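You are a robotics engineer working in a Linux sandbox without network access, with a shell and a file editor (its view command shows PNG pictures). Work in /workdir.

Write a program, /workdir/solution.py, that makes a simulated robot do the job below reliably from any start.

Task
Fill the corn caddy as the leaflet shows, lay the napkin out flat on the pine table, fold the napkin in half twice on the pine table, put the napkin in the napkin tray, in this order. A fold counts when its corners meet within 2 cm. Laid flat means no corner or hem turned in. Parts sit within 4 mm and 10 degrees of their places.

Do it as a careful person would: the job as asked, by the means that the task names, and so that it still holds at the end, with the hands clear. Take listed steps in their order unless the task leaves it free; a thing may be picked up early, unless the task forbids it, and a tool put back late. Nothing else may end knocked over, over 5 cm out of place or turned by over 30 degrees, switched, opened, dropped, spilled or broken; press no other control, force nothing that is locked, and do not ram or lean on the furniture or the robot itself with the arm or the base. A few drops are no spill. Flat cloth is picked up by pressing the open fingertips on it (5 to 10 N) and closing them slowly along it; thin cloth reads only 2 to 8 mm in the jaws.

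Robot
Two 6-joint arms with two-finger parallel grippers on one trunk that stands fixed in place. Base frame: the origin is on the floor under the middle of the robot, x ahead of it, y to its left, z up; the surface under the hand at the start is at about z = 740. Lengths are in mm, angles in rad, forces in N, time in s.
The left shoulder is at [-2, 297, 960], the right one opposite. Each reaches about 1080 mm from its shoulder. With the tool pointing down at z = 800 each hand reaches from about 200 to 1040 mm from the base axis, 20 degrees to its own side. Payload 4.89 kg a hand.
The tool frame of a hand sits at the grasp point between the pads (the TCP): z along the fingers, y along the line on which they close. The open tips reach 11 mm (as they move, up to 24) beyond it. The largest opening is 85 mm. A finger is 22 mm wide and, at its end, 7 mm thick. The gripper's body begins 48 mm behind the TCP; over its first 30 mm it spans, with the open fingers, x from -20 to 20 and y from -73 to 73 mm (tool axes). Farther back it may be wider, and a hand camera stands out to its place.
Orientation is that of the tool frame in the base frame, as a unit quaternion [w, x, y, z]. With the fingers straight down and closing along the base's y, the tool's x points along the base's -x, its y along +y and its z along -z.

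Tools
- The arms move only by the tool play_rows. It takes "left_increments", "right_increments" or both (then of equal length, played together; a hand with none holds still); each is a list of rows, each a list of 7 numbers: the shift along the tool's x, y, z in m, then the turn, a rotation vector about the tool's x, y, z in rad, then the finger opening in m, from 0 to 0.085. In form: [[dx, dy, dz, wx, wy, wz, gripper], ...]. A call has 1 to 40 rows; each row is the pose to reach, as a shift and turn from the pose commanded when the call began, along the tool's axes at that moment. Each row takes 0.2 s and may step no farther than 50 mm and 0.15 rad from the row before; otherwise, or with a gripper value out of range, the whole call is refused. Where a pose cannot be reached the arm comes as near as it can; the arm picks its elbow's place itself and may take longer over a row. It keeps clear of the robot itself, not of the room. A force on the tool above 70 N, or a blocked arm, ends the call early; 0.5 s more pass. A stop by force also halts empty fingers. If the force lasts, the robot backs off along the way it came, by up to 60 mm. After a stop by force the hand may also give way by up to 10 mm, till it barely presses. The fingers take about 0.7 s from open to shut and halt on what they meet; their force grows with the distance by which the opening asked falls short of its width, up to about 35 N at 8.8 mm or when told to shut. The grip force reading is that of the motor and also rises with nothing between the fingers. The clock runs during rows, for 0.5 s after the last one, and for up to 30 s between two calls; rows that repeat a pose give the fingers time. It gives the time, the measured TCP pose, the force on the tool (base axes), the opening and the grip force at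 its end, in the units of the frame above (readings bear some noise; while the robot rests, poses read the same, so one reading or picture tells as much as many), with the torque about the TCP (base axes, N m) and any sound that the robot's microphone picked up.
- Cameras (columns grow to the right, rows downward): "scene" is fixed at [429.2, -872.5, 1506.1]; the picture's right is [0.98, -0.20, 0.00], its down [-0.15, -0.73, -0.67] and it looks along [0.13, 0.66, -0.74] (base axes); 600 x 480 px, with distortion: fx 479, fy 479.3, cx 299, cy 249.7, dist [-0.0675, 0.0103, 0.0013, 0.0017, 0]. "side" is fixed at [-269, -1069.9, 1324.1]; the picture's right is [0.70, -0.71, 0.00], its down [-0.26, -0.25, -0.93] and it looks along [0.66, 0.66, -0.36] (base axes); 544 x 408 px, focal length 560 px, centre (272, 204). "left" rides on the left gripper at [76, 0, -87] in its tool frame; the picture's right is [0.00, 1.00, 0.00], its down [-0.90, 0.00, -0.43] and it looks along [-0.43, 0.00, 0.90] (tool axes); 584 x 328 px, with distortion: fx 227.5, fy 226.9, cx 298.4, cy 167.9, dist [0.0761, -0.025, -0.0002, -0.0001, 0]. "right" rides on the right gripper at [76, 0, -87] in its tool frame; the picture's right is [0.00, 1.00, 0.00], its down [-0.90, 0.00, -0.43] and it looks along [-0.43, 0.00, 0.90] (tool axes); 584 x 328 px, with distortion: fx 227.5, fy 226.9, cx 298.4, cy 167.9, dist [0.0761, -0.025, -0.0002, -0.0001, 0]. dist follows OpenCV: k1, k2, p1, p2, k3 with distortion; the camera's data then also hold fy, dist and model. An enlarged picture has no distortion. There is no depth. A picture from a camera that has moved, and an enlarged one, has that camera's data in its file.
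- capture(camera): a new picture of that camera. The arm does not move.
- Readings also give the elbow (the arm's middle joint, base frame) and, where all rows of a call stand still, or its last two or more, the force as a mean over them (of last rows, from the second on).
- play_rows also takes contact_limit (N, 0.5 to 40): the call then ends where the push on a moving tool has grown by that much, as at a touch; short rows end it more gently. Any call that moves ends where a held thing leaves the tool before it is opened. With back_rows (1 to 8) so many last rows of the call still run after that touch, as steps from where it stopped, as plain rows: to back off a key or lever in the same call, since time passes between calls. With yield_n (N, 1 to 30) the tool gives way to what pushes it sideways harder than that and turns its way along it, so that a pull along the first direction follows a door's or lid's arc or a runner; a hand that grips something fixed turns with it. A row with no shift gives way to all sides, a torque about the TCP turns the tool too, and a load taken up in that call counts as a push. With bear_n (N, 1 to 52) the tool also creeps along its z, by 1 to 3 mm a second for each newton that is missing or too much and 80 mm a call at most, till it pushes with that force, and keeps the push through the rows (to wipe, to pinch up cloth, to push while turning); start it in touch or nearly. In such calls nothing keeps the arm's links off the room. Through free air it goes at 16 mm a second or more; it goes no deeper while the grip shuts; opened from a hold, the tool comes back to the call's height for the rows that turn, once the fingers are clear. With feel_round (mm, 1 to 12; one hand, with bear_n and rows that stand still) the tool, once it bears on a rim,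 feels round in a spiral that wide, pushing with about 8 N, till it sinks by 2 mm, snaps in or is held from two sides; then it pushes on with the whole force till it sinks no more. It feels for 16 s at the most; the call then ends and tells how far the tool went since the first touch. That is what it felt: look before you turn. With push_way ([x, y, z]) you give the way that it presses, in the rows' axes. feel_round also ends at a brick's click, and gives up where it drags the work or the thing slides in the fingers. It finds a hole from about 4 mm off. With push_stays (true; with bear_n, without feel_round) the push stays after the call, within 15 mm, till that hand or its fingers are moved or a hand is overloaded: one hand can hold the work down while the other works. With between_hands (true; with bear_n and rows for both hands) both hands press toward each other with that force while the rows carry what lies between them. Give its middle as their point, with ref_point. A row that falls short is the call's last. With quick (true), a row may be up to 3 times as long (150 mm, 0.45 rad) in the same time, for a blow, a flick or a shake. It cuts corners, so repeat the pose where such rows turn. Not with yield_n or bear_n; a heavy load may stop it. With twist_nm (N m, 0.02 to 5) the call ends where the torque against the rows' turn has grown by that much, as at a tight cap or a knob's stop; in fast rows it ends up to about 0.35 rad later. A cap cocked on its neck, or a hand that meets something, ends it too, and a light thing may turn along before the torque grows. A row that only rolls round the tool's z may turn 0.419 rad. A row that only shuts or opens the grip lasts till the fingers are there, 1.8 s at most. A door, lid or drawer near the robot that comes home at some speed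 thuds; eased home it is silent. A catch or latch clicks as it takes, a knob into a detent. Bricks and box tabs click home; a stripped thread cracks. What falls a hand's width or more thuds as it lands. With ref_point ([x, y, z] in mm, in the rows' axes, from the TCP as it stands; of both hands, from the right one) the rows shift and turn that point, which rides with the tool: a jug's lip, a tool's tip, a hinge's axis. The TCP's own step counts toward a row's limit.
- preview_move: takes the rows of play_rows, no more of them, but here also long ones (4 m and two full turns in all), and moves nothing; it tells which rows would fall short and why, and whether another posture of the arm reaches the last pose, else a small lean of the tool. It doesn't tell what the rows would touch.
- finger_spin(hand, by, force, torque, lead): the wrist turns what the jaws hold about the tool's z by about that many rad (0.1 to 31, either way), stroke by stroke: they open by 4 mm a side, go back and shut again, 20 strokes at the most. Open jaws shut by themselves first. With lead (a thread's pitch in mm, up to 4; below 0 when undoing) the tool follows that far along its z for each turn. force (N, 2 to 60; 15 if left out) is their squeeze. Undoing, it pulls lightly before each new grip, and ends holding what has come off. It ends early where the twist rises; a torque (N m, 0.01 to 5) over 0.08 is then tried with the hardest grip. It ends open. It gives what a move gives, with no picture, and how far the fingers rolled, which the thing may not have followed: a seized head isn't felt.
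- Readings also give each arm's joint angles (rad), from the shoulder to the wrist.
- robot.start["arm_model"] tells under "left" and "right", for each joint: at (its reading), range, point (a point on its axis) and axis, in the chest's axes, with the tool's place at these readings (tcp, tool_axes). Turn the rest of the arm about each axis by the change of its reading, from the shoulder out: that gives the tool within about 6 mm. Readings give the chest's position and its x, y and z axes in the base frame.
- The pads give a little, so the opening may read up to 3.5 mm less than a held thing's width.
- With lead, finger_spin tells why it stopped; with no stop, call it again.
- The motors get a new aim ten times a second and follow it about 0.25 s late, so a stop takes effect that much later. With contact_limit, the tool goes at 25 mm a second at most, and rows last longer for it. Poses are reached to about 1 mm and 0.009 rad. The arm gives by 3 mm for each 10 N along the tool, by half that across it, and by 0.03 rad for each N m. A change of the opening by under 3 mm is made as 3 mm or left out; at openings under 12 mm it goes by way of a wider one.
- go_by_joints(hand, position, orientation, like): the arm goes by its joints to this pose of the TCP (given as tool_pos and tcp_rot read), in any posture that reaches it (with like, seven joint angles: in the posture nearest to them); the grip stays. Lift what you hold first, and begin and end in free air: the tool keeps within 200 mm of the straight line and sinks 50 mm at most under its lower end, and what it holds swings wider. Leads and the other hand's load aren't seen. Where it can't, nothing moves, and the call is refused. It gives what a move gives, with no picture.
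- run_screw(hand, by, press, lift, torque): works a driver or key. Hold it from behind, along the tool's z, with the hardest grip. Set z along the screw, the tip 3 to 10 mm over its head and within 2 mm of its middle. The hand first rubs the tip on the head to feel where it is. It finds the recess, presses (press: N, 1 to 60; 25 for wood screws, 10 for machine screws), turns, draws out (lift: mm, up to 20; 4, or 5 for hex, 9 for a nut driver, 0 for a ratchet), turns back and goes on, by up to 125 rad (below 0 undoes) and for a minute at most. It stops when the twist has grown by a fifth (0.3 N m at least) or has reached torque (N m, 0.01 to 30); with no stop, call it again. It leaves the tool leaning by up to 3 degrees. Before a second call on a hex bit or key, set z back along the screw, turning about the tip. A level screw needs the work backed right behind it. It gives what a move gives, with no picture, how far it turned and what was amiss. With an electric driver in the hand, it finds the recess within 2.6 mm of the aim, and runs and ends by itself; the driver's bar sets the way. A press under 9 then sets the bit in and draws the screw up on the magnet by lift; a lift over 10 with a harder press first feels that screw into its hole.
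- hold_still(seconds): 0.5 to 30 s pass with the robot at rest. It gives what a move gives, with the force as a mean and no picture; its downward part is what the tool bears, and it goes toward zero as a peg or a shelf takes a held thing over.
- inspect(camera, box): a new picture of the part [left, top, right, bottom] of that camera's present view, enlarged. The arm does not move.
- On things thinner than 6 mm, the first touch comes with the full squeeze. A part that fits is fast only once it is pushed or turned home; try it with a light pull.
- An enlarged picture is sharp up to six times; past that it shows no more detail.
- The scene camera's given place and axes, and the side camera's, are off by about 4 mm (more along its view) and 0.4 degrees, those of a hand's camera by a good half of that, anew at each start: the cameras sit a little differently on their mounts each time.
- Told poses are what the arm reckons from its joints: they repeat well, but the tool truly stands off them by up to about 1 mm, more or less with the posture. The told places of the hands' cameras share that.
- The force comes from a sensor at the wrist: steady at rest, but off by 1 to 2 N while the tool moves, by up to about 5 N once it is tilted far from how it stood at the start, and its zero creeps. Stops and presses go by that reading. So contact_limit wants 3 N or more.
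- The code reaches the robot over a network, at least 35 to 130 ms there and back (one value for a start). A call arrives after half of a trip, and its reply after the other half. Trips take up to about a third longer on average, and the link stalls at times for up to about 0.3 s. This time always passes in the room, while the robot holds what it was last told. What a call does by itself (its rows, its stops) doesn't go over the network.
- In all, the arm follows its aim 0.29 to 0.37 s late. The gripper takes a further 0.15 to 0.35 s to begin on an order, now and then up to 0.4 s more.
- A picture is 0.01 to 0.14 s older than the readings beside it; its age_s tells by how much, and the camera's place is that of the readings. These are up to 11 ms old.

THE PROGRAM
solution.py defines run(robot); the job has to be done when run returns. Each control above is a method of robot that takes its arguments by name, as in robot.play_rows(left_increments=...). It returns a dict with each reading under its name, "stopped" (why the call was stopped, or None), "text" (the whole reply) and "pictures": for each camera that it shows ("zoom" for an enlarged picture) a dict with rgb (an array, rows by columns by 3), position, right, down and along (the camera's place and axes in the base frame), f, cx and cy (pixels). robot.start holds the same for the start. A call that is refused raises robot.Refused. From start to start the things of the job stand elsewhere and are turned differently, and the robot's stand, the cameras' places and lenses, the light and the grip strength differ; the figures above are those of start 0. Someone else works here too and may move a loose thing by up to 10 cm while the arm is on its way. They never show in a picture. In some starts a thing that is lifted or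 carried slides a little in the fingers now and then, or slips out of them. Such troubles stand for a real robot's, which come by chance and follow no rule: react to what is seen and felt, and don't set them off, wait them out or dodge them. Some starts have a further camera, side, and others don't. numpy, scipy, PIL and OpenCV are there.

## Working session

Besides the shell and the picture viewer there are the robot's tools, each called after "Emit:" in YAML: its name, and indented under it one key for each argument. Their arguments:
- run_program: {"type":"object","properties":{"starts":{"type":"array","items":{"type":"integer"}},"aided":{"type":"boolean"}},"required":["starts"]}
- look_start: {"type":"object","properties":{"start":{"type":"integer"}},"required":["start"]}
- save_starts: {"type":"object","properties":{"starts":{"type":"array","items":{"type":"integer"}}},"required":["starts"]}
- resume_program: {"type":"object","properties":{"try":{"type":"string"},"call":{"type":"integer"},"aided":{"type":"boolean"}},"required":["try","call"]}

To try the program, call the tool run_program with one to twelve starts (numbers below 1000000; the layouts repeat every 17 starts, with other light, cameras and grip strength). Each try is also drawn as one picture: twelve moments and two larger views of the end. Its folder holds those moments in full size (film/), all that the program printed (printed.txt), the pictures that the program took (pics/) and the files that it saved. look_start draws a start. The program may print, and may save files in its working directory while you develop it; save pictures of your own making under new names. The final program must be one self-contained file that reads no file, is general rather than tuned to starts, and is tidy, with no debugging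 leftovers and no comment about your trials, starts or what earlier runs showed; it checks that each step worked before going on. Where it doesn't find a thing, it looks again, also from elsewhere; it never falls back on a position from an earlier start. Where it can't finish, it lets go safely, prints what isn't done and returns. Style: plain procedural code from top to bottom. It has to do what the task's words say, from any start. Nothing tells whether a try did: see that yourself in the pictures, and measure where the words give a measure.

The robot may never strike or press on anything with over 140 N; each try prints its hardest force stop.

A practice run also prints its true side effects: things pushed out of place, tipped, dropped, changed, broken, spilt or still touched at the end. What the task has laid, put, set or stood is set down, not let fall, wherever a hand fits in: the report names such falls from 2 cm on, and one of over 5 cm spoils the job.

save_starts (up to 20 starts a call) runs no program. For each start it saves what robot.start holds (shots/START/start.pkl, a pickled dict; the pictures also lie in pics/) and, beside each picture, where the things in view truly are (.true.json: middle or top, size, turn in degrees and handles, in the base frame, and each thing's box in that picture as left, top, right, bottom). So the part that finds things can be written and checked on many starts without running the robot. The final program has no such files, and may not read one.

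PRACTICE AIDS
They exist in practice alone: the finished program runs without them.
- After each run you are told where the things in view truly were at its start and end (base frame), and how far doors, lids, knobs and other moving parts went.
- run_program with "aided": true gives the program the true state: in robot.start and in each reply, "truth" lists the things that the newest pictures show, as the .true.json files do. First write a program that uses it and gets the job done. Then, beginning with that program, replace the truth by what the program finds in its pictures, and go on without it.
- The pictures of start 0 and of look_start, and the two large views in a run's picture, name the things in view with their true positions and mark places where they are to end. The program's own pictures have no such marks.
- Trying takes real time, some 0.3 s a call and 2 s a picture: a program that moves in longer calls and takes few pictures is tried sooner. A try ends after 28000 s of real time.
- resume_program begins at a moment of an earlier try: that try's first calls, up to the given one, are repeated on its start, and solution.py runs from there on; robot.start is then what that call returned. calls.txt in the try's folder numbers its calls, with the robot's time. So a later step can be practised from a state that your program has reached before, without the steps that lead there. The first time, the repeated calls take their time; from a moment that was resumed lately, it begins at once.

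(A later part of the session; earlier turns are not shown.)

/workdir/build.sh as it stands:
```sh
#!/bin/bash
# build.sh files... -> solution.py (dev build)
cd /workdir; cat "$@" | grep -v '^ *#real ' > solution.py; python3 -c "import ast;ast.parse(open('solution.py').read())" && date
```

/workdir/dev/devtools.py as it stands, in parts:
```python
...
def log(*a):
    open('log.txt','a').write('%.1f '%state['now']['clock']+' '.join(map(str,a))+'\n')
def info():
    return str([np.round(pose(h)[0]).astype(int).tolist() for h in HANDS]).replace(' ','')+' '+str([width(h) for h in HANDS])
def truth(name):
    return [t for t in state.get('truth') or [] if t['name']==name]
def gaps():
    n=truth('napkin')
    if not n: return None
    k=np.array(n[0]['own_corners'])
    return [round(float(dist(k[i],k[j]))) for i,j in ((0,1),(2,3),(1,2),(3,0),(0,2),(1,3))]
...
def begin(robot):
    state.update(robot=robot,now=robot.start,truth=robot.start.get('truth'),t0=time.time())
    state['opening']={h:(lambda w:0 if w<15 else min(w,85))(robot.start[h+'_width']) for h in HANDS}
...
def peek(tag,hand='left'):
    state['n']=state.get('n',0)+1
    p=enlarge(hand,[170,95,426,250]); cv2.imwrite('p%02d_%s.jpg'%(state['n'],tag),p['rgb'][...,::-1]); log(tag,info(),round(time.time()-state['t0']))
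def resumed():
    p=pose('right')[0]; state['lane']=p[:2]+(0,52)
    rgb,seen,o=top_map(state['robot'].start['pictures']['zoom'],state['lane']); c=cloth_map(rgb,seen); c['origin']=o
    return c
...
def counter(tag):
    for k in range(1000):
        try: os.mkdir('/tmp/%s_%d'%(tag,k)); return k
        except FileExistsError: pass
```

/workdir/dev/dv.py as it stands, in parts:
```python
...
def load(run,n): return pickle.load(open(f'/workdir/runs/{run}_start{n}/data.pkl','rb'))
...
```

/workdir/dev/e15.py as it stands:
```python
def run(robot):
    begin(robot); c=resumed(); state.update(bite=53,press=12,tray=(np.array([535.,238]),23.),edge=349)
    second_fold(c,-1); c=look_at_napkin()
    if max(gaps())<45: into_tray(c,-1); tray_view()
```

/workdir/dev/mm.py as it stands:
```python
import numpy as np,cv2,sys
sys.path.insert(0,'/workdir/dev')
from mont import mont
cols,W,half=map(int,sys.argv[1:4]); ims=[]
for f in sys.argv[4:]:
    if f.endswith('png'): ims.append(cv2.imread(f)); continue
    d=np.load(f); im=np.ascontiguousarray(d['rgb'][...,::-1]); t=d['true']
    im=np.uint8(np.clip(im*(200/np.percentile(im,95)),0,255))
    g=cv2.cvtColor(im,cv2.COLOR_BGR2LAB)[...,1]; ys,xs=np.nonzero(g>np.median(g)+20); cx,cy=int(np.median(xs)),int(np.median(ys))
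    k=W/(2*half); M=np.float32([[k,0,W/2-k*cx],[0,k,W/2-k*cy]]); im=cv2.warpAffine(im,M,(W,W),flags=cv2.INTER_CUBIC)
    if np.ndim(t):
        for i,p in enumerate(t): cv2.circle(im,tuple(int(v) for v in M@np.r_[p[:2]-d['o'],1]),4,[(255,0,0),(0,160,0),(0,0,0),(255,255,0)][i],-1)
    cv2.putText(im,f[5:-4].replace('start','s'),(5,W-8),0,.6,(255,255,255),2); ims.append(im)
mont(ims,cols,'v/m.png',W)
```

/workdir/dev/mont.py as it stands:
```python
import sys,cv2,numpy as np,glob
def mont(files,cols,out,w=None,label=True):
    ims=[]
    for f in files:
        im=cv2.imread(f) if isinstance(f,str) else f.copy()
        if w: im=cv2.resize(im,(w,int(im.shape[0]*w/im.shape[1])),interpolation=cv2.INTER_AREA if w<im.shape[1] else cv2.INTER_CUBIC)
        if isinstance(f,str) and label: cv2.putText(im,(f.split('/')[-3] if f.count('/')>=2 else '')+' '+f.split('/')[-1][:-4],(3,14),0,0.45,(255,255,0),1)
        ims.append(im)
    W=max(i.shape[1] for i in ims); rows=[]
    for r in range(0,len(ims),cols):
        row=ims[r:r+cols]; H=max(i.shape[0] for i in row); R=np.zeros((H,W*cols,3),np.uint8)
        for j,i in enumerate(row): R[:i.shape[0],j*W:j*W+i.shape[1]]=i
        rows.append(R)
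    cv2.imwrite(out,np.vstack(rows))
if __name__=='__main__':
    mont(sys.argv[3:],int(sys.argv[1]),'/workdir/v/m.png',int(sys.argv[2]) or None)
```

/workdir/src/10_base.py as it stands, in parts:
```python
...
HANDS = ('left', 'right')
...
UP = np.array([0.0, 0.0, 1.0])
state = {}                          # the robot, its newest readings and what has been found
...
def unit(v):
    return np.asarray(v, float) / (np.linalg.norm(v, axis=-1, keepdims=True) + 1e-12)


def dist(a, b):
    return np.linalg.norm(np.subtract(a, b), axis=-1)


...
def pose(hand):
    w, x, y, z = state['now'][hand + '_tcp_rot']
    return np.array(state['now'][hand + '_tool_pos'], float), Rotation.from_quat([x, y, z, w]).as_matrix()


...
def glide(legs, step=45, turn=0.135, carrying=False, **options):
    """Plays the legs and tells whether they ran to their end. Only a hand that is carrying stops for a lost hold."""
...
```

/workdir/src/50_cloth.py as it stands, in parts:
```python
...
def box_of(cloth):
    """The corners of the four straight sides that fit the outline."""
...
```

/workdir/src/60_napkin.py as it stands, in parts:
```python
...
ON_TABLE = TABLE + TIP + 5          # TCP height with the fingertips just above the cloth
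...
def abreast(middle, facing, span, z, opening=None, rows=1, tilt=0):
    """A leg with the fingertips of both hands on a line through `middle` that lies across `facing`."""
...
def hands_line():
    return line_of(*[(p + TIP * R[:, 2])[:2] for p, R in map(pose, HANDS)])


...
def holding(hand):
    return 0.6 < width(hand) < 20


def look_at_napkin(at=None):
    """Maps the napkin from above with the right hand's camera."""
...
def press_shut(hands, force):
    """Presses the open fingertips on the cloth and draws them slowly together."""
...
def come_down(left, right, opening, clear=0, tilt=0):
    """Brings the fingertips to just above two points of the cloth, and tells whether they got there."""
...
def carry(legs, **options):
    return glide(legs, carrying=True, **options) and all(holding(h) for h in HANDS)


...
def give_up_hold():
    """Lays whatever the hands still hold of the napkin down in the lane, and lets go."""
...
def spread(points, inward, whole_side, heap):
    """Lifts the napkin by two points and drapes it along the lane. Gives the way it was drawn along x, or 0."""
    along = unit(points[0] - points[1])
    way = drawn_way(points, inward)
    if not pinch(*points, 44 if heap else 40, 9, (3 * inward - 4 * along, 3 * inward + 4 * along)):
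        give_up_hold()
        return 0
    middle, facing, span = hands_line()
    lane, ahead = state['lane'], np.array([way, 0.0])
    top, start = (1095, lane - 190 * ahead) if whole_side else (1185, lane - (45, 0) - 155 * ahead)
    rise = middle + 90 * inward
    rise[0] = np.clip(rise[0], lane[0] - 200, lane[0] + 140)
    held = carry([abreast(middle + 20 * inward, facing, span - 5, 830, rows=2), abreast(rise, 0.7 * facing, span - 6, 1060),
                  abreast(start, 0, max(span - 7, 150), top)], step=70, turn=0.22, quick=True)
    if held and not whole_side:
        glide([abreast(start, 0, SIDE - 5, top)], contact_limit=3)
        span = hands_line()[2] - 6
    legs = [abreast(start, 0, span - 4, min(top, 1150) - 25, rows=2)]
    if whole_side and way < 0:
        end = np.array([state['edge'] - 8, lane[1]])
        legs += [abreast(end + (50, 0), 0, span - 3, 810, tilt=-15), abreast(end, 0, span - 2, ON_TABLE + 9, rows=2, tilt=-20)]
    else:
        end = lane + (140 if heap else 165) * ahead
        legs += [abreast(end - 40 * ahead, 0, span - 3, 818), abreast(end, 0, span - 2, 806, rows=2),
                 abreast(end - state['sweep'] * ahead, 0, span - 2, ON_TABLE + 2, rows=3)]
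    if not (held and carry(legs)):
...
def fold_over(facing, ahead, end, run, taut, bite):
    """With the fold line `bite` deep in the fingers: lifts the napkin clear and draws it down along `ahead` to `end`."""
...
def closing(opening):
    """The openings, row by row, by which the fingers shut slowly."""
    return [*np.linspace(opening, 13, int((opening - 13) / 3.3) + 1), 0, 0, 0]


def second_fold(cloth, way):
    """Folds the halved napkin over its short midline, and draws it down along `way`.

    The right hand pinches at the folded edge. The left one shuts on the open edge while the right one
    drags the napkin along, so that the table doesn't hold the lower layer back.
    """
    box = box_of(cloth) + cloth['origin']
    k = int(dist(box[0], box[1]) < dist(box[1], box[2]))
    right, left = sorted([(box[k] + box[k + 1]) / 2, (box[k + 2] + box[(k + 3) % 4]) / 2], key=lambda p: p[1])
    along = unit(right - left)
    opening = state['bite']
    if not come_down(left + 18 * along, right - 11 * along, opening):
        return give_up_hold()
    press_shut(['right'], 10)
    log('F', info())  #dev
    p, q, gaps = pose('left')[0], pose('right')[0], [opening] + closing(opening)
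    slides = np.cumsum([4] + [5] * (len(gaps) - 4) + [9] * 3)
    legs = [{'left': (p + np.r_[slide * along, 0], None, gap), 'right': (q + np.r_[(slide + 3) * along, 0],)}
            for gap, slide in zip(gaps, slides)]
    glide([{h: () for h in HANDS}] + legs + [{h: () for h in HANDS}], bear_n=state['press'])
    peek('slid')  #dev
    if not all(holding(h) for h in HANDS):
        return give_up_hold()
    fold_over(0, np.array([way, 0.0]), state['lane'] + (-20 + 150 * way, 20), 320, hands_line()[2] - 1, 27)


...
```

View /workdir/v/m.png

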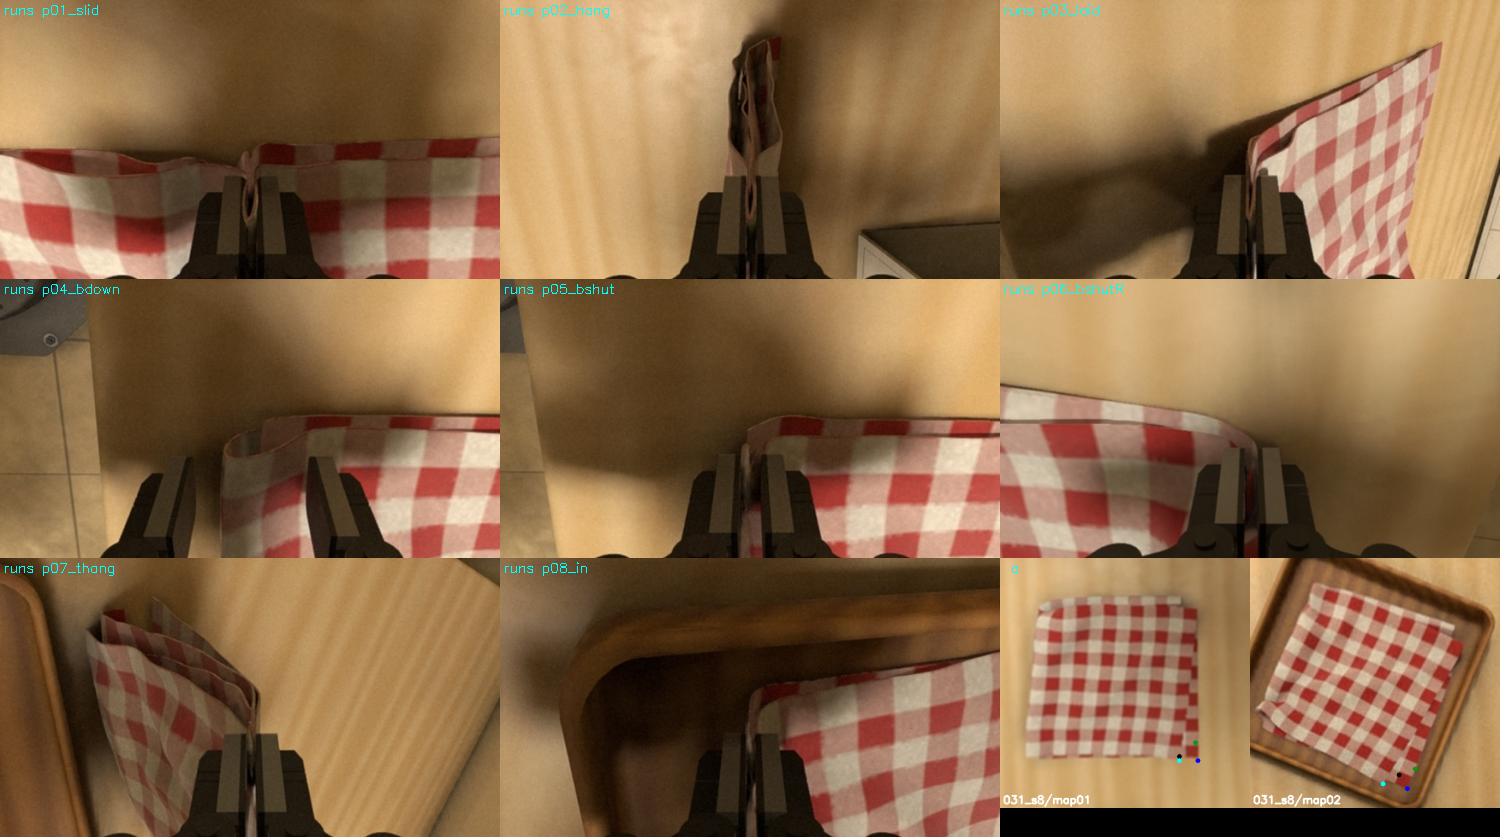

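```bash
cd /workdir && python3 - <<'EOF'
s=open('dev/devtools.py').read()
s=s.replace("log(tag,info(),round(time.time()-state['t0']))","n=truth('napkin'); log(tag,info(),n and str((np.array(n[0]['own_corners'])-np.r_[hands_line()[0],740]).round().astype(int).tolist()).replace(' ',''),round(time.time()-state['t0']))")
open('dev/devtools.py','w').write(s)
s=open('src/60_napkin.py').read()
s=s.replace('''    if not all(holding(h) for h in HANDS):
        return give_up_hold()
    fold_over(0, np.array([way, 0.0]), state['lane'] + (-20 + 150 * way, 20), 320, hands_line()[2] - 1, 27)
''','''    middle, facing, span = hands_line()
    if not carry([abreast(middle, facing, span, ON_TABLE + 20, rows=3)]):
        return give_up_hold()
    peek('tent')  #dev
    glide([abreast(middle, facing, span, ON_TABLE + 20, 22, rows=2), abreast(middle, facing, span, ON_TABLE + 20, rows=2),
           abreast(middle, facing, span, ON_TABLE + 1, rows=3)])
    peek('astride')  #dev
    glide([abreast(middle, facing, span, ON_TABLE + 1, 0, rows=4), abreast(middle, facing, span, ON_TABLE + 1, rows=2)])
    peek('bite')  #dev
    fold_over(0, np.array([way, 0.0]), state['lane'] + (-20 + 150 * way, 20), 320, span - 1, 30)
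''').replace("right - 11 * along, opening","right - state['edge_in'] * along, opening")
open('src/60_napkin.py','w').write(s)
open('dev/e15.py','w').write('''def run(robot):
    begin(robot); c=resumed(); state.update(bite=42,press=14,edge_in=6,tray=(np.array([535.,238]),23.),edge=349)
    second_fold(c,-1); c=look_at_napkin()
''')
EOF
./build.sh src/10_base.py src/50_cloth.py src/60_napkin.py dev/devtools.py dev/e15.py
```

```text
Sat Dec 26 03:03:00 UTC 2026
```

Emit:
resume_program:
  try: "026_start8"
  call: 38
  aided: true

```text
start 8: the program ran to its end; ended at 120 s after 17 calls; force stops 0; side effects: none; picture: runs/032_start8/film.png
truly, at the start (base frame, mm): corn caddy middle [472.0, -400.0, 756.0], turned -92.0 degrees; salt shaker middle [608.0, -372.0, 784.0], turned -64.0 degrees; chili shaker middle [602.0, -594.0, 757.0], turned -179.0 degrees; lavender shaker middle [754.0, -399.0, 772.0], turned 116.0 degrees; butter cup middle [607.0, -456.0, 772.0], turned -90.0 degrees; butter cup lid middle [719.0, -579.0, 752.0], turned 63.0 degrees; corn holder middle [667.0, -368.0, 761.0], turned 153.0 degrees; corn holder middle [744.0, -470.0, 749.0], turned 127.0 degrees; napkin middle [567.0, -50.0, 760.0], its own corners [[557.0, -134.0, 741.0], [492.0, -54.0, 741.0], [646.0, 49.0, 742.0], [585.0, -38.0, 793.0]], 23% lying open; pine table top [748.0, -290.0, 740.0], turned 90.0 degrees; napkin tray top [535.0, 238.0, 746.0], turned -67.0 degrees; seasoning board middle [643.0, -420.0, 758.0], turned -90.0 degrees; napkin tray middle [535.0, 238.0, 755.0], turned -67.0 degrees
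truly, at the end (base frame, mm): corn caddy middle [472.0, -400.0, 756.0], turned -92.0 degrees; salt shaker middle [608.0, -372.0, 784.0], turned -64.0 degrees; chili shaker middle [602.0, -594.0, 757.0], turned -179.0 degrees; lavender shaker middle [754.0, -399.0, 772.0], turned 116.0 degrees; butter cup middle [607.0, -456.0, 772.0], turned -90.0 degrees; butter cup lid middle [719.0, -579.0, 752.0], turned 63.0 degrees; corn holder middle [667.0, -368.0, 761.0], turned 153.0 degrees; corn holder middle [744.0, -470.0, 749.0], turned 127.0 degrees; napkin middle [493.0, -101.0, 745.0], its own corners [[609.0, -50.0, 741.0], [577.0, -98.0, 741.0], [562.0, 5.0, 741.0], [556.0, -3.0, 743.0]], 30% lying open; pine table top [748.0, -290.0, 740.0], turned 90.0 degrees; napkin tray top [535.0, 238.0, 746.0], turned -67.0 degrees; napkin tray middle [535.0, 238.0, 755.0], turned -67.0 degrees
```

```bash
cd /workdir; cat runs/032_start8/log.txt; python3 dev/mm.py 2 420 140 runs/032_start8/map*.npz; cp v/m.png v/a.png; python3 dev/mont.py 4 440 runs/032_start8/p0*.jpg v/a.png
```

```text
98.2 F [[565,-15,769],[566,-162,765]] [42.5, 3.1]
101.9 slid [[566,-91,765],[565,-240,765]] [4.1, 3.1] [[160,93,1],[-154,93,1],[-155,96,3],[148,94,1]] 107
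104.0 tent [[564,-91,782],[565,-241,783]] [2.0, 2.0] [[162,88,1],[-153,93,1],[-154,96,2],[151,88,1]] 119
106.2 astride [[567,-91,770],[565,-239,770]] [22.1, 22.1] [[161,87,1],[-155,92,1],[-156,95,2],[150,87,1]] 126
108.2 bite [[567,-91,771],[565,-240,770]] [2.0, 4.1] [[161,87,1],[-155,86,1],[-146,95,2],[143,89,1]] 135
111.7 hang [[735,-15,925],[735,-162,925]] [2.0, 2.4] [[-25,55,1],[-46,24,1],[4,92,13],[20,92,26]] 153
114.7 laid [[396,-14,768],[396,-162,767]] [2.0, 2.4] [[195,38,1],[164,-10,1],[149,93,1],[142,85,3]] 169
119.6 VIEW 1 share 0.29 open 0.3 miss None box [226, 172, 188, 204] gaps [58, 10, 104, 71, 72, 97] z [1, 1, 1, 3] real 180
```

View /workdir/v/m.png

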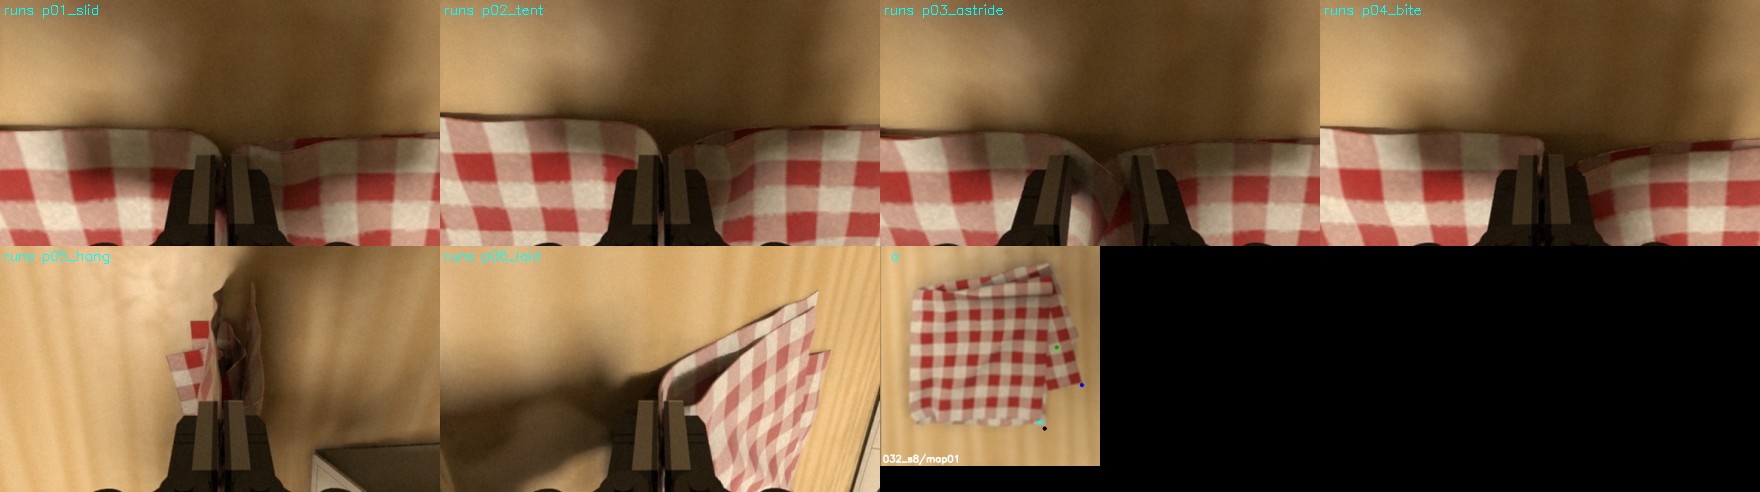

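```bash
cd /workdir; for s in 3 7 10 13 14 2; do echo "s$s"; grep -A12 "FOLD2" runs/026_start$s/log.txt | grep -E " (F|H|hang|VIEW) " | cut -c1-150| sed -E 's/open.*box/box/'; done; python3 - <<'EOF'
import numpy as np,glob
for f in sorted(glob.glob('runs/0[12]*_start*/map*.npz')):
    d=np.load(f); t=d['true']
    if t.ndim and np.linalg.norm(t[:,None]-t,axis=2).max()<30: print(f[5:],(t-t.mean(0)).round().astype(int)[:,:2].tolist())
EOF
```

```text
s3
122.2 F [[570,30,772],[570,-120,766]] [42.5, 2.0]
125.9 H [[571,-46,765],[569,-196,766]] [2.0, 2.0]
129.1 hang [[732,20,934],[733,-127,934]] [2.0, 2.0]
137.0 VIEW 7 share 0.34 box [203, 205, 260, 194] gaps [107, 12, 211, 108, 120, 199] z [18, 1, 2, 2] real 1264
s7
171.3 F [[621,45,772],[618,-101,765]] [42.4, 4.0]
175.0 H [[621,-30,766],[617,-176,765]] [2.0, 4.0]
178.3 hang [[782,39,934],[783,-104,934]] [2.0, 3.6]
186.3 VIEW 10 share 0.30 box [169, 181, 212, 249] gaps [13, 5, 85, 94, 98, 82] z [1, 2, 1, 1] real 1743
s10
106.1 F [[471,-5,771],[469,-150,766]] [42.5, 1.9]
109.8 H [[471,-80,766],[466,-226,766]] [3.1, 1.9]
113.0 hang [[634,-14,934],[634,-156,935]] [1.9, 1.9]
124.9 VIEW 7 share 0.25 box [178, 166, 178, 177] gaps [9, 22, 8, 19, 15, 16] z [4, 3, 2, 4] real 1044
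131.2 F [[322,-24,771],[342,-162,766]] [41.5, 5.3]
134.9 H [[343,-99,767],[342,-239,766]] [4.3, 2.5]
140.7 hang [[529,337,898],[574,208,898]] [3.1, 2.5]
148.9 VIEW 8 share 0.29 box [191, 174, 184, 195] gaps [9, 28, 5, 20, 14, 23] z [11, 10, 9, 11] real 1350
s13
119.1 F [[476,24,771],[468,-126,766]] [42.3, 3.8]
122.8 H [[472,-52,766],[464,-202,766]] [3.5, 3.5]
126.1 hang [[633,20,935],[634,-126,935]] [2.1, 3.5]
133.8 VIEW 7 share 0.30 box [234, 170, 186, 217] gaps [16, 29, 73, 116, 89, 101] z [1, 1, 2, 2] real 1146
s14
95.7 F [[472,123,773],[470,-25,766]] [41.9, 4.0]
99.4 H [[472,47,766],[469,-101,766]] [4.3, 4.0]
102.8 hang [[293,113,936],[293,-31,936]] [4.3, 4.0]
110.3 VIEW 6 share 0.26 box [178, 180, 180, 178] gaps [1, 12, 2, 12, 2, 13] z [1, 1, 3, 1] real 1025
116.7 F [[599,118,772],[584,-33,766]] [41.9, 10.4]
120.5 H [[582,43,767],[584,-108,766]] [4.9, 10.4]
126.2 hang [[264,429,897],[269,285,896]] [4.9, 9.5]
138.5 VIEW 7 share 0.25 box [134, 207, 186, 181] gaps [16, 109, 4, 126, 18, 112] z [7, 8, 9, 6] real 1408
s2
128.8 F [[568,9,772],[568,-144,766]] [42.4, 4.1]
132.6 H [[568,-67,766],[567,-219,766]] [4.1, 4.1]
135.7 hang [[733,-4,934],[733,-152,934]] [3.6, 4.1]
143.5 VIEW 7 share 0.27 box [179, 172, 184, 188] gaps [17, 13, 17, 11, 14, 16] z [13, 11, 1, 14] real 1403
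149.1 F [[417,-4,771],[434,-149,766]] [34.0, 4.1]
152.5 H [[434,-79,767],[436,-224,766]] [1.5, 4.1]
158.1 hang [[639,291,899],[631,150,897]] [1.5, 3.6]
165.9 VIEW 8 share 0.28 box [185, 162, 192, 232] gaps [18, 58, 88, 126, 76, 133] z [47, 48, 10, 7] real 1652
011_start11/map01.npz [[6, 2], [2, -3], [-14, 2], [6, -1]]
016_start11/map01.npz [[6, -7], [1, 5], [-12, 11], [5, -9]]
017_start0/map08.npz [[5, 2], [-2, -2], [-8, 5], [6, -4]]
017_start14/map06.npz [[-5, -8], [-12, -5], [2, 11], [15, 2]]
017_start14/map07.npz [[-1, 3], [-5, -7], [13, 13], [-6, -8]]
018_start11/map02.npz [[7, 3], [0, -3], [-13, 2], [5, -1]]
019_start11/map02.npz [[7, 3], [0, -3], [-13, 0], [5, 1]]
025_start0/map07.npz [[8, 6], [10, -2], [-6, 3], [-12, -8]]
026_start10/map07.npz [[8, 4], [2, -2], [2, -10], [-12, 7]]
026_start10/map08.npz [[1, 6], [6, -1], [11, -3], [-17, -3]]
026_start14/map06.npz [[-3, 0], [-4, 0], [-3, 0], [9, 0]]
026_start2/map07.npz [[7, 2], [-3, -11], [-1, 3], [-4, 5]]
```

```bash
cd /workdir && cat > dev/e16.py <<'EOF'
def slide(along,gaps,step,force,lead=3):
    p,q=pose('left')[0],pose('right')[0]; gaps=[gaps[0]]+list(gaps)
    legs=[{'left':(p+np.r_[s*along,0],None,g),'right':(q+np.r_[(s+lead)*along,0],)} for g,s in zip(gaps,step*np.arange(1,len(gaps)+1))]
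    glide([{h:() for h in HANDS}]+legs+[{h:() for h in HANDS}],bear_n=force)
def run(robot):
    begin(robot); c=resumed(); V=counter('c16'); log('V',V); box=box_of(c)+c['origin']
    k=int(dist(box[0],box[1])<dist(box[1],box[2]))
    r,l=sorted([(box[k]+box[k+1])/2,(box[k+2]+box[(k+3)%4])/2],key=lambda p:p[1]); along=unit(r-l)
    w=[53,42,48,53][V]
    come_down(l+18*along,r-9*along,w); press_shut(['right'],10); peek('F')
    if V in (0,2): slide(along,closing(w),6,14)
    if V==1:
        slide(along,closing(w),4.5,14); peek('first')
        glide([{'left':(pose('left')[0]+4*UP,None,30),'rows':3},{'left':()}]); slide(along,closing(30),5,10)
    if V==3: slide(along,[*np.linspace(53,3.2,16),0,0],6.5,8)
    peek('slid'); m,f,s=hands_line()
    glide([abreast(m,f,s-1,800,rows=3),{h:() for h in HANDS}]); peek('tent')
    glide([abreast(m,f,s-1,950,rows=6),{h:() for h in HANDS}]); peek('hang')
EOF
./build.sh src/10_base.py src/50_cloth.py src/60_napkin.py dev/devtools.py dev/e16.py
```

```text
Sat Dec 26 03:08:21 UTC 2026
```

Emit:
resume_program:
  try: "026_start8"
  call: 38
  aided: true

```text
start 8: the program ran to its end; ended at 108 s after 9 calls; force stops 0; side effects: supper napkin is still touched; picture: runs/033_start8/film.png
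truly, at the start (base frame, mm): corn caddy middle [472.0, -400.0, 756.0], turned -92.0 degrees; salt shaker middle [608.0, -372.0, 784.0], turned -64.0 degrees; chili shaker middle [602.0, -594.0, 757.0], turned -179.0 degrees; lavender shaker middle [754.0, -399.0, 772.0], turned 116.0 degrees; butter cup middle [607.0, -456.0, 772.0], turned -90.0 degrees; butter cup lid middle [719.0, -579.0, 752.0], turned 63.0 degrees; corn holder middle [667.0, -368.0, 761.0], turned 153.0 degrees; corn holder middle [744.0, -470.0, 749.0], turned 127.0 degrees; napkin middle [567.0, -50.0, 760.0], its own corners [[557.0, -134.0, 741.0], [492.0, -54.0, 741.0], [646.0, 49.0, 742.0], [585.0, -38.0, 793.0]], 23% lying open; pine table top [748.0, -290.0, 740.0], turned 90.0 degrees; napkin tray top [535.0, 238.0, 746.0], turned -67.0 degrees; seasoning board middle [643.0, -420.0, 758.0], turned -90.0 degrees; napkin tray middle [535.0, 238.0, 755.0], turned -67.0 degrees
truly, at the end (base frame, mm): corn caddy middle [472.0, -400.0, 756.0], turned -92.0 degrees; salt shaker middle [608.0, -372.0, 784.0], turned -64.0 degrees; chili shaker middle [602.0, -594.0, 757.0], turned -179.0 degrees; lavender shaker middle [754.0, -399.0, 772.0], turned 116.0 degrees; butter cup middle [607.0, -456.0, 772.0], turned -90.0 degrees; butter cup lid middle [719.0, -579.0, 752.0], turned 63.0 degrees; corn holder middle [667.0, -368.0, 761.0], turned 153.0 degrees; corn holder middle [744.0, -470.0, 749.0], turned 127.0 degrees; napkin middle [566.0, -181.0, 858.0], its own corners [[569.0, -96.0, 764.0], [563.0, -105.0, 777.0], [556.0, -99.0, 781.0], [570.0, -92.0, 786.0]], 7% lying open; pine table top [748.0, -290.0, 740.0], turned 90.0 degrees; napkin tray top [535.0, 238.0, 746.0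], turned -67.0 degrees; seasoning board middle [643.0, -420.0, 758.0], turned -90.0 degrees; caddy leaflet middle [931.0, -363.0, 873.0], turned -86.0 degrees; napkin tray middle [535.0, 238.0, 755.0], turned -67.0 degrees
```

Emit:
resume_program:
  try: "026_start8"
  call: 38
  aided: true

```text
start 8: the program ran to its end; ended at 106 s after 12 calls; force stops 0; side effects: supper napkin is still touched; picture: runs/034_start8/film.png
truly, at the start (base frame, mm): corn caddy middle [472.0, -400.0, 756.0], turned -92.0 degrees; salt shaker middle [608.0, -372.0, 784.0], turned -64.0 degrees; chili shaker middle [602.0, -594.0, 757.0], turned -179.0 degrees; lavender shaker middle [754.0, -399.0, 772.0], turned 116.0 degrees; butter cup middle [607.0, -456.0, 772.0], turned -90.0 degrees; butter cup lid middle [719.0, -579.0, 752.0], turned 63.0 degrees; corn holder middle [667.0, -368.0, 761.0], turned 153.0 degrees; corn holder middle [744.0, -470.0, 749.0], turned 127.0 degrees; napkin middle [567.0, -50.0, 760.0], its own corners [[557.0, -134.0, 741.0], [492.0, -54.0, 741.0], [646.0, 49.0, 742.0], [585.0, -38.0, 793.0]], 23% lying open; pine table top [748.0, -290.0, 740.0], turned 90.0 degrees; napkin tray top [535.0, 238.0, 746.0], turned -67.0 degrees; seasoning board middle [643.0, -420.0, 758.0], turned -90.0 degrees; napkin tray middle [535.0, 238.0, 755.0], turned -67.0 degrees
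truly, at the end (base frame, mm): corn caddy middle [472.0, -400.0, 756.0], turned -92.0 degrees; salt shaker middle [608.0, -372.0, 784.0], turned -64.0 degrees; chili shaker middle [602.0, -594.0, 757.0], turned -179.0 degrees; lavender shaker middle [754.0, -399.0, 772.0], turned 116.0 degrees; butter cup middle [607.0, -456.0, 772.0], turned -90.0 degrees; butter cup lid middle [719.0, -579.0, 752.0], turned 63.0 degrees; corn holder middle [667.0, -368.0, 761.0], turned 153.0 degrees; corn holder middle [744.0, -470.0, 749.0], turned 127.0 degrees; napkin middle [567.0, -225.0, 829.0], its own corners [[583.0, -191.0, 741.0], [516.0, -225.0, 741.0], [547.0, -107.0, 765.0], [570.0, -126.0, 765.0]], 13% lying open; pine table top [748.0, -290.0, 740.0], turned 90.0 degrees; napkin tray top [535.0, 238.0, 746.0], turned -67.0 degrees; seasoning board middle [643.0, -420.0, 758.0], turned -90.0 degrees; caddy leaflet middle [931.0, -363.0, 873.0], turned -86.0 degrees; napkin tray middle [535.0, 238.0, 755.0], turned -67.0 degrees
```

Emit:
resume_program:
  try: "026_start8"
  call: 38
  aided: true

```text
start 8: the program ran to its end; ended at 103 s after 9 calls; force stops 0; side effects: supper napkin is still touched; picture: runs/035_start8/film.png
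truly, at the start (base frame, mm): corn caddy middle [472.0, -400.0, 756.0], turned -92.0 degrees; salt shaker middle [608.0, -372.0, 784.0], turned -64.0 degrees; chili shaker middle [602.0, -594.0, 757.0], turned -179.0 degrees; lavender shaker middle [754.0, -399.0, 772.0], turned 116.0 degrees; butter cup middle [607.0, -456.0, 772.0], turned -90.0 degrees; butter cup lid middle [719.0, -579.0, 752.0], turned 63.0 degrees; corn holder middle [667.0, -368.0, 761.0], turned 153.0 degrees; corn holder middle [744.0, -470.0, 749.0], turned 127.0 degrees; napkin middle [567.0, -50.0, 760.0], its own corners [[557.0, -134.0, 741.0], [492.0, -54.0, 741.0], [646.0, 49.0, 742.0], [585.0, -38.0, 793.0]], 23% lying open; pine table top [748.0, -290.0, 740.0], turned 90.0 degrees; napkin tray top [535.0, 238.0, 746.0], turned -67.0 degrees; seasoning board middle [643.0, -420.0, 758.0], turned -90.0 degrees; napkin tray middle [535.0, 238.0, 755.0], turned -67.0 degrees
truly, at the end (base frame, mm): corn caddy middle [472.0, -400.0, 756.0], turned -92.0 degrees; salt shaker middle [608.0, -372.0, 784.0], turned -64.0 degrees; chili shaker middle [602.0, -594.0, 757.0], turned -179.0 degrees; lavender shaker middle [754.0, -399.0, 772.0], turned 116.0 degrees; butter cup middle [607.0, -456.0, 772.0], turned -90.0 degrees; butter cup lid middle [719.0, -579.0, 752.0], turned 63.0 degrees; corn holder middle [667.0, -368.0, 761.0], turned 153.0 degrees; corn holder middle [744.0, -470.0, 749.0], turned 127.0 degrees; napkin middle [565.0, -165.0, 849.0], its own corners [[578.0, -81.0, 761.0], [571.0, -86.0, 763.0], [563.0, -80.0, 766.0], [577.0, -77.0, 781.0]], 5% lying open; pine table top [748.0, -290.0, 740.0], turned 90.0 degrees; napkin tray top [535.0, 238.0, 746.0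], turned -67.0 degrees; seasoning board middle [643.0, -420.0, 758.0], turned -90.0 degrees; caddy leaflet middle [931.0, -363.0, 873.0], turned -86.0 degrees; napkin tray middle [535.0, 238.0, 755.0], turned -67.0 degrees
```

Emit:
resume_program:
  try: "026_start8"
  call: 38
  aided: true

```text
start 8: the program ran to its end; ended at 105 s after 9 calls; force stops 0; side effects: supper napkin is still touched; picture: runs/036_start8/film.png
truly, at the start (base frame, mm): corn caddy middle [472.0, -400.0, 756.0], turned -92.0 degrees; salt shaker middle [608.0, -372.0, 784.0], turned -64.0 degrees; chili shaker middle [602.0, -594.0, 757.0], turned -179.0 degrees; lavender shaker middle [754.0, -399.0, 772.0], turned 116.0 degrees; butter cup middle [607.0, -456.0, 772.0], turned -90.0 degrees; butter cup lid middle [719.0, -579.0, 752.0], turned 63.0 degrees; corn holder middle [667.0, -368.0, 761.0], turned 153.0 degrees; corn holder middle [744.0, -470.0, 749.0], turned 127.0 degrees; napkin middle [567.0, -50.0, 760.0], its own corners [[557.0, -134.0, 741.0], [492.0, -54.0, 741.0], [646.0, 49.0, 742.0], [585.0, -38.0, 793.0]], 23% lying open; pine table top [748.0, -290.0, 740.0], turned 90.0 degrees; napkin tray top [535.0, 238.0, 746.0], turned -67.0 degrees; seasoning board middle [643.0, -420.0, 758.0], turned -90.0 degrees; napkin tray middle [535.0, 238.0, 755.0], turned -67.0 degrees
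truly, at the end (base frame, mm): corn caddy middle [472.0, -400.0, 756.0], turned -92.0 degrees; salt shaker middle [608.0, -372.0, 784.0], turned -64.0 degrees; chili shaker middle [602.0, -594.0, 757.0], turned -179.0 degrees; lavender shaker middle [754.0, -399.0, 772.0], turned 116.0 degrees; butter cup middle [607.0, -456.0, 772.0], turned -90.0 degrees; butter cup lid middle [719.0, -579.0, 752.0], turned 63.0 degrees; corn holder middle [667.0, -368.0, 761.0], turned 153.0 degrees; corn holder middle [744.0, -470.0, 749.0], turned 127.0 degrees; napkin middle [568.0, -205.0, 856.0], its own corners [[567.0, -117.0, 765.0], [565.0, -128.0, 777.0], [558.0, -122.0, 779.0], [569.0, -119.0, 781.0]], 6% lying open; pine table top [748.0, -290.0, 740.0], turned 90.0 degrees; napkin tray top [535.0, 238.0, 746.0], turned -67.0 degrees; seasoning board middle [643.0, -420.0, 758.0], turned -90.0 degrees; caddy leaflet middle [931.0, -363.0, 873.0], turned -86.0 degrees; napkin tray middle [535.0, 238.0, 755.0], turned -67.0 degrees
```

```bash
cd /workdir; cat runs/03[3-6]_start8/log.txt; python3 dev/mont.py 4 440 runs/03[3-6]_start8/p0*_{slid,tent}.jpg
```

```text
86.0 V 0
99.6 F [[566,-15,769],[566,-159,765]] [53.0, 2.7] [[180,65,1],[-170,64,1],[-171,68,2],[169,66,2]] 46
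104.2 slid [[566,-117,765],[564,-262,765]] [2.7, 2.7] [[157,89,1],[-142,95,1],[-142,98,3],[145,88,2]] 69
105.9 tent [[564,-118,793],[564,-264,794]] [2.7, 2.7] [[156,92,1],[-140,90,1],[-139,93,3],[138,92,2]] 80
108.1 hang [[566,-117,950],[565,-262,950]] [2.7, 2.7] [[5,93,24],[1,84,37],[-6,90,41],[5,96,46]] 92
86.0 V 1
93.6 F [[566,-15,768],[566,-159,765]] [42.5, 2.0] [[177,69,1],[-173,69,1],[-174,73,2],[166,70,1]] 28
97.5 first [[566,-74,765],[565,-219,765]] [5.4, 2.0] [[161,91,1],[-150,93,1],[-151,96,3],[149,90,1]] 47
102.2 slid [[565,-123,765],[564,-273,765]] [4.4, 2.0] [[161,92,1],[-146,97,1],[-146,100,4],[150,91,2]] 72
103.8 tent [[564,-125,795],[564,-274,795]] [2.0, 2.0] [[161,87,1],[-145,96,1],[-145,98,3],[150,86,2]] 80
106.0 hang [[566,-124,950],[565,-270,950]] [2.0, 2.0] [[18,6,1],[-49,-28,1],[-13,90,25],[7,72,25]] 92
86.0 V 2
95.0 F [[566,-15,769],[566,-159,765]] [48.3, 2.4] [[179,76,1],[-175,71,1],[-175,76,2],[168,80,1]] 29
99.2 slid [[566,-106,765],[565,-250,765]] [3.1, 2.4] [[153,104,1],[-155,95,1],[-155,97,4],[141,103,1]] 51
100.8 tent [[565,-107,793],[563,-251,794]] [3.1, 2.4] [[147,104,1],[-154,96,1],[-153,98,3],[135,103,1]] 63
103.1 hang [[566,-106,950],[565,-249,950]] [3.1, 2.4] [[15,96,21],[5,91,22],[-2,97,26],[14,100,41]] 74
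86.0 V 3
95.6 F [[565,-16,768],[566,-159,765]] [53.0, 3.1] [[182,65,1],[-169,64,1],[-170,68,2],[170,66,2]] 33
100.7 slid [[566,-139,765],[564,-285,766]] [11.2, 3.1] [[160,86,1],[-144,95,1],[-143,98,3],[148,86,2]] 65
102.3 tent [[565,-140,796],[563,-285,796]] [11.2, 3.1] [[156,91,1],[-141,89,1],[-140,91,3],[142,90,2]] 75
104.5 hang [[565,-139,950],[565,-283,950]] [11.2, 3.1] [[5,95,25],[1,84,37],[-5,90,39],[5,93,41]] 89
```

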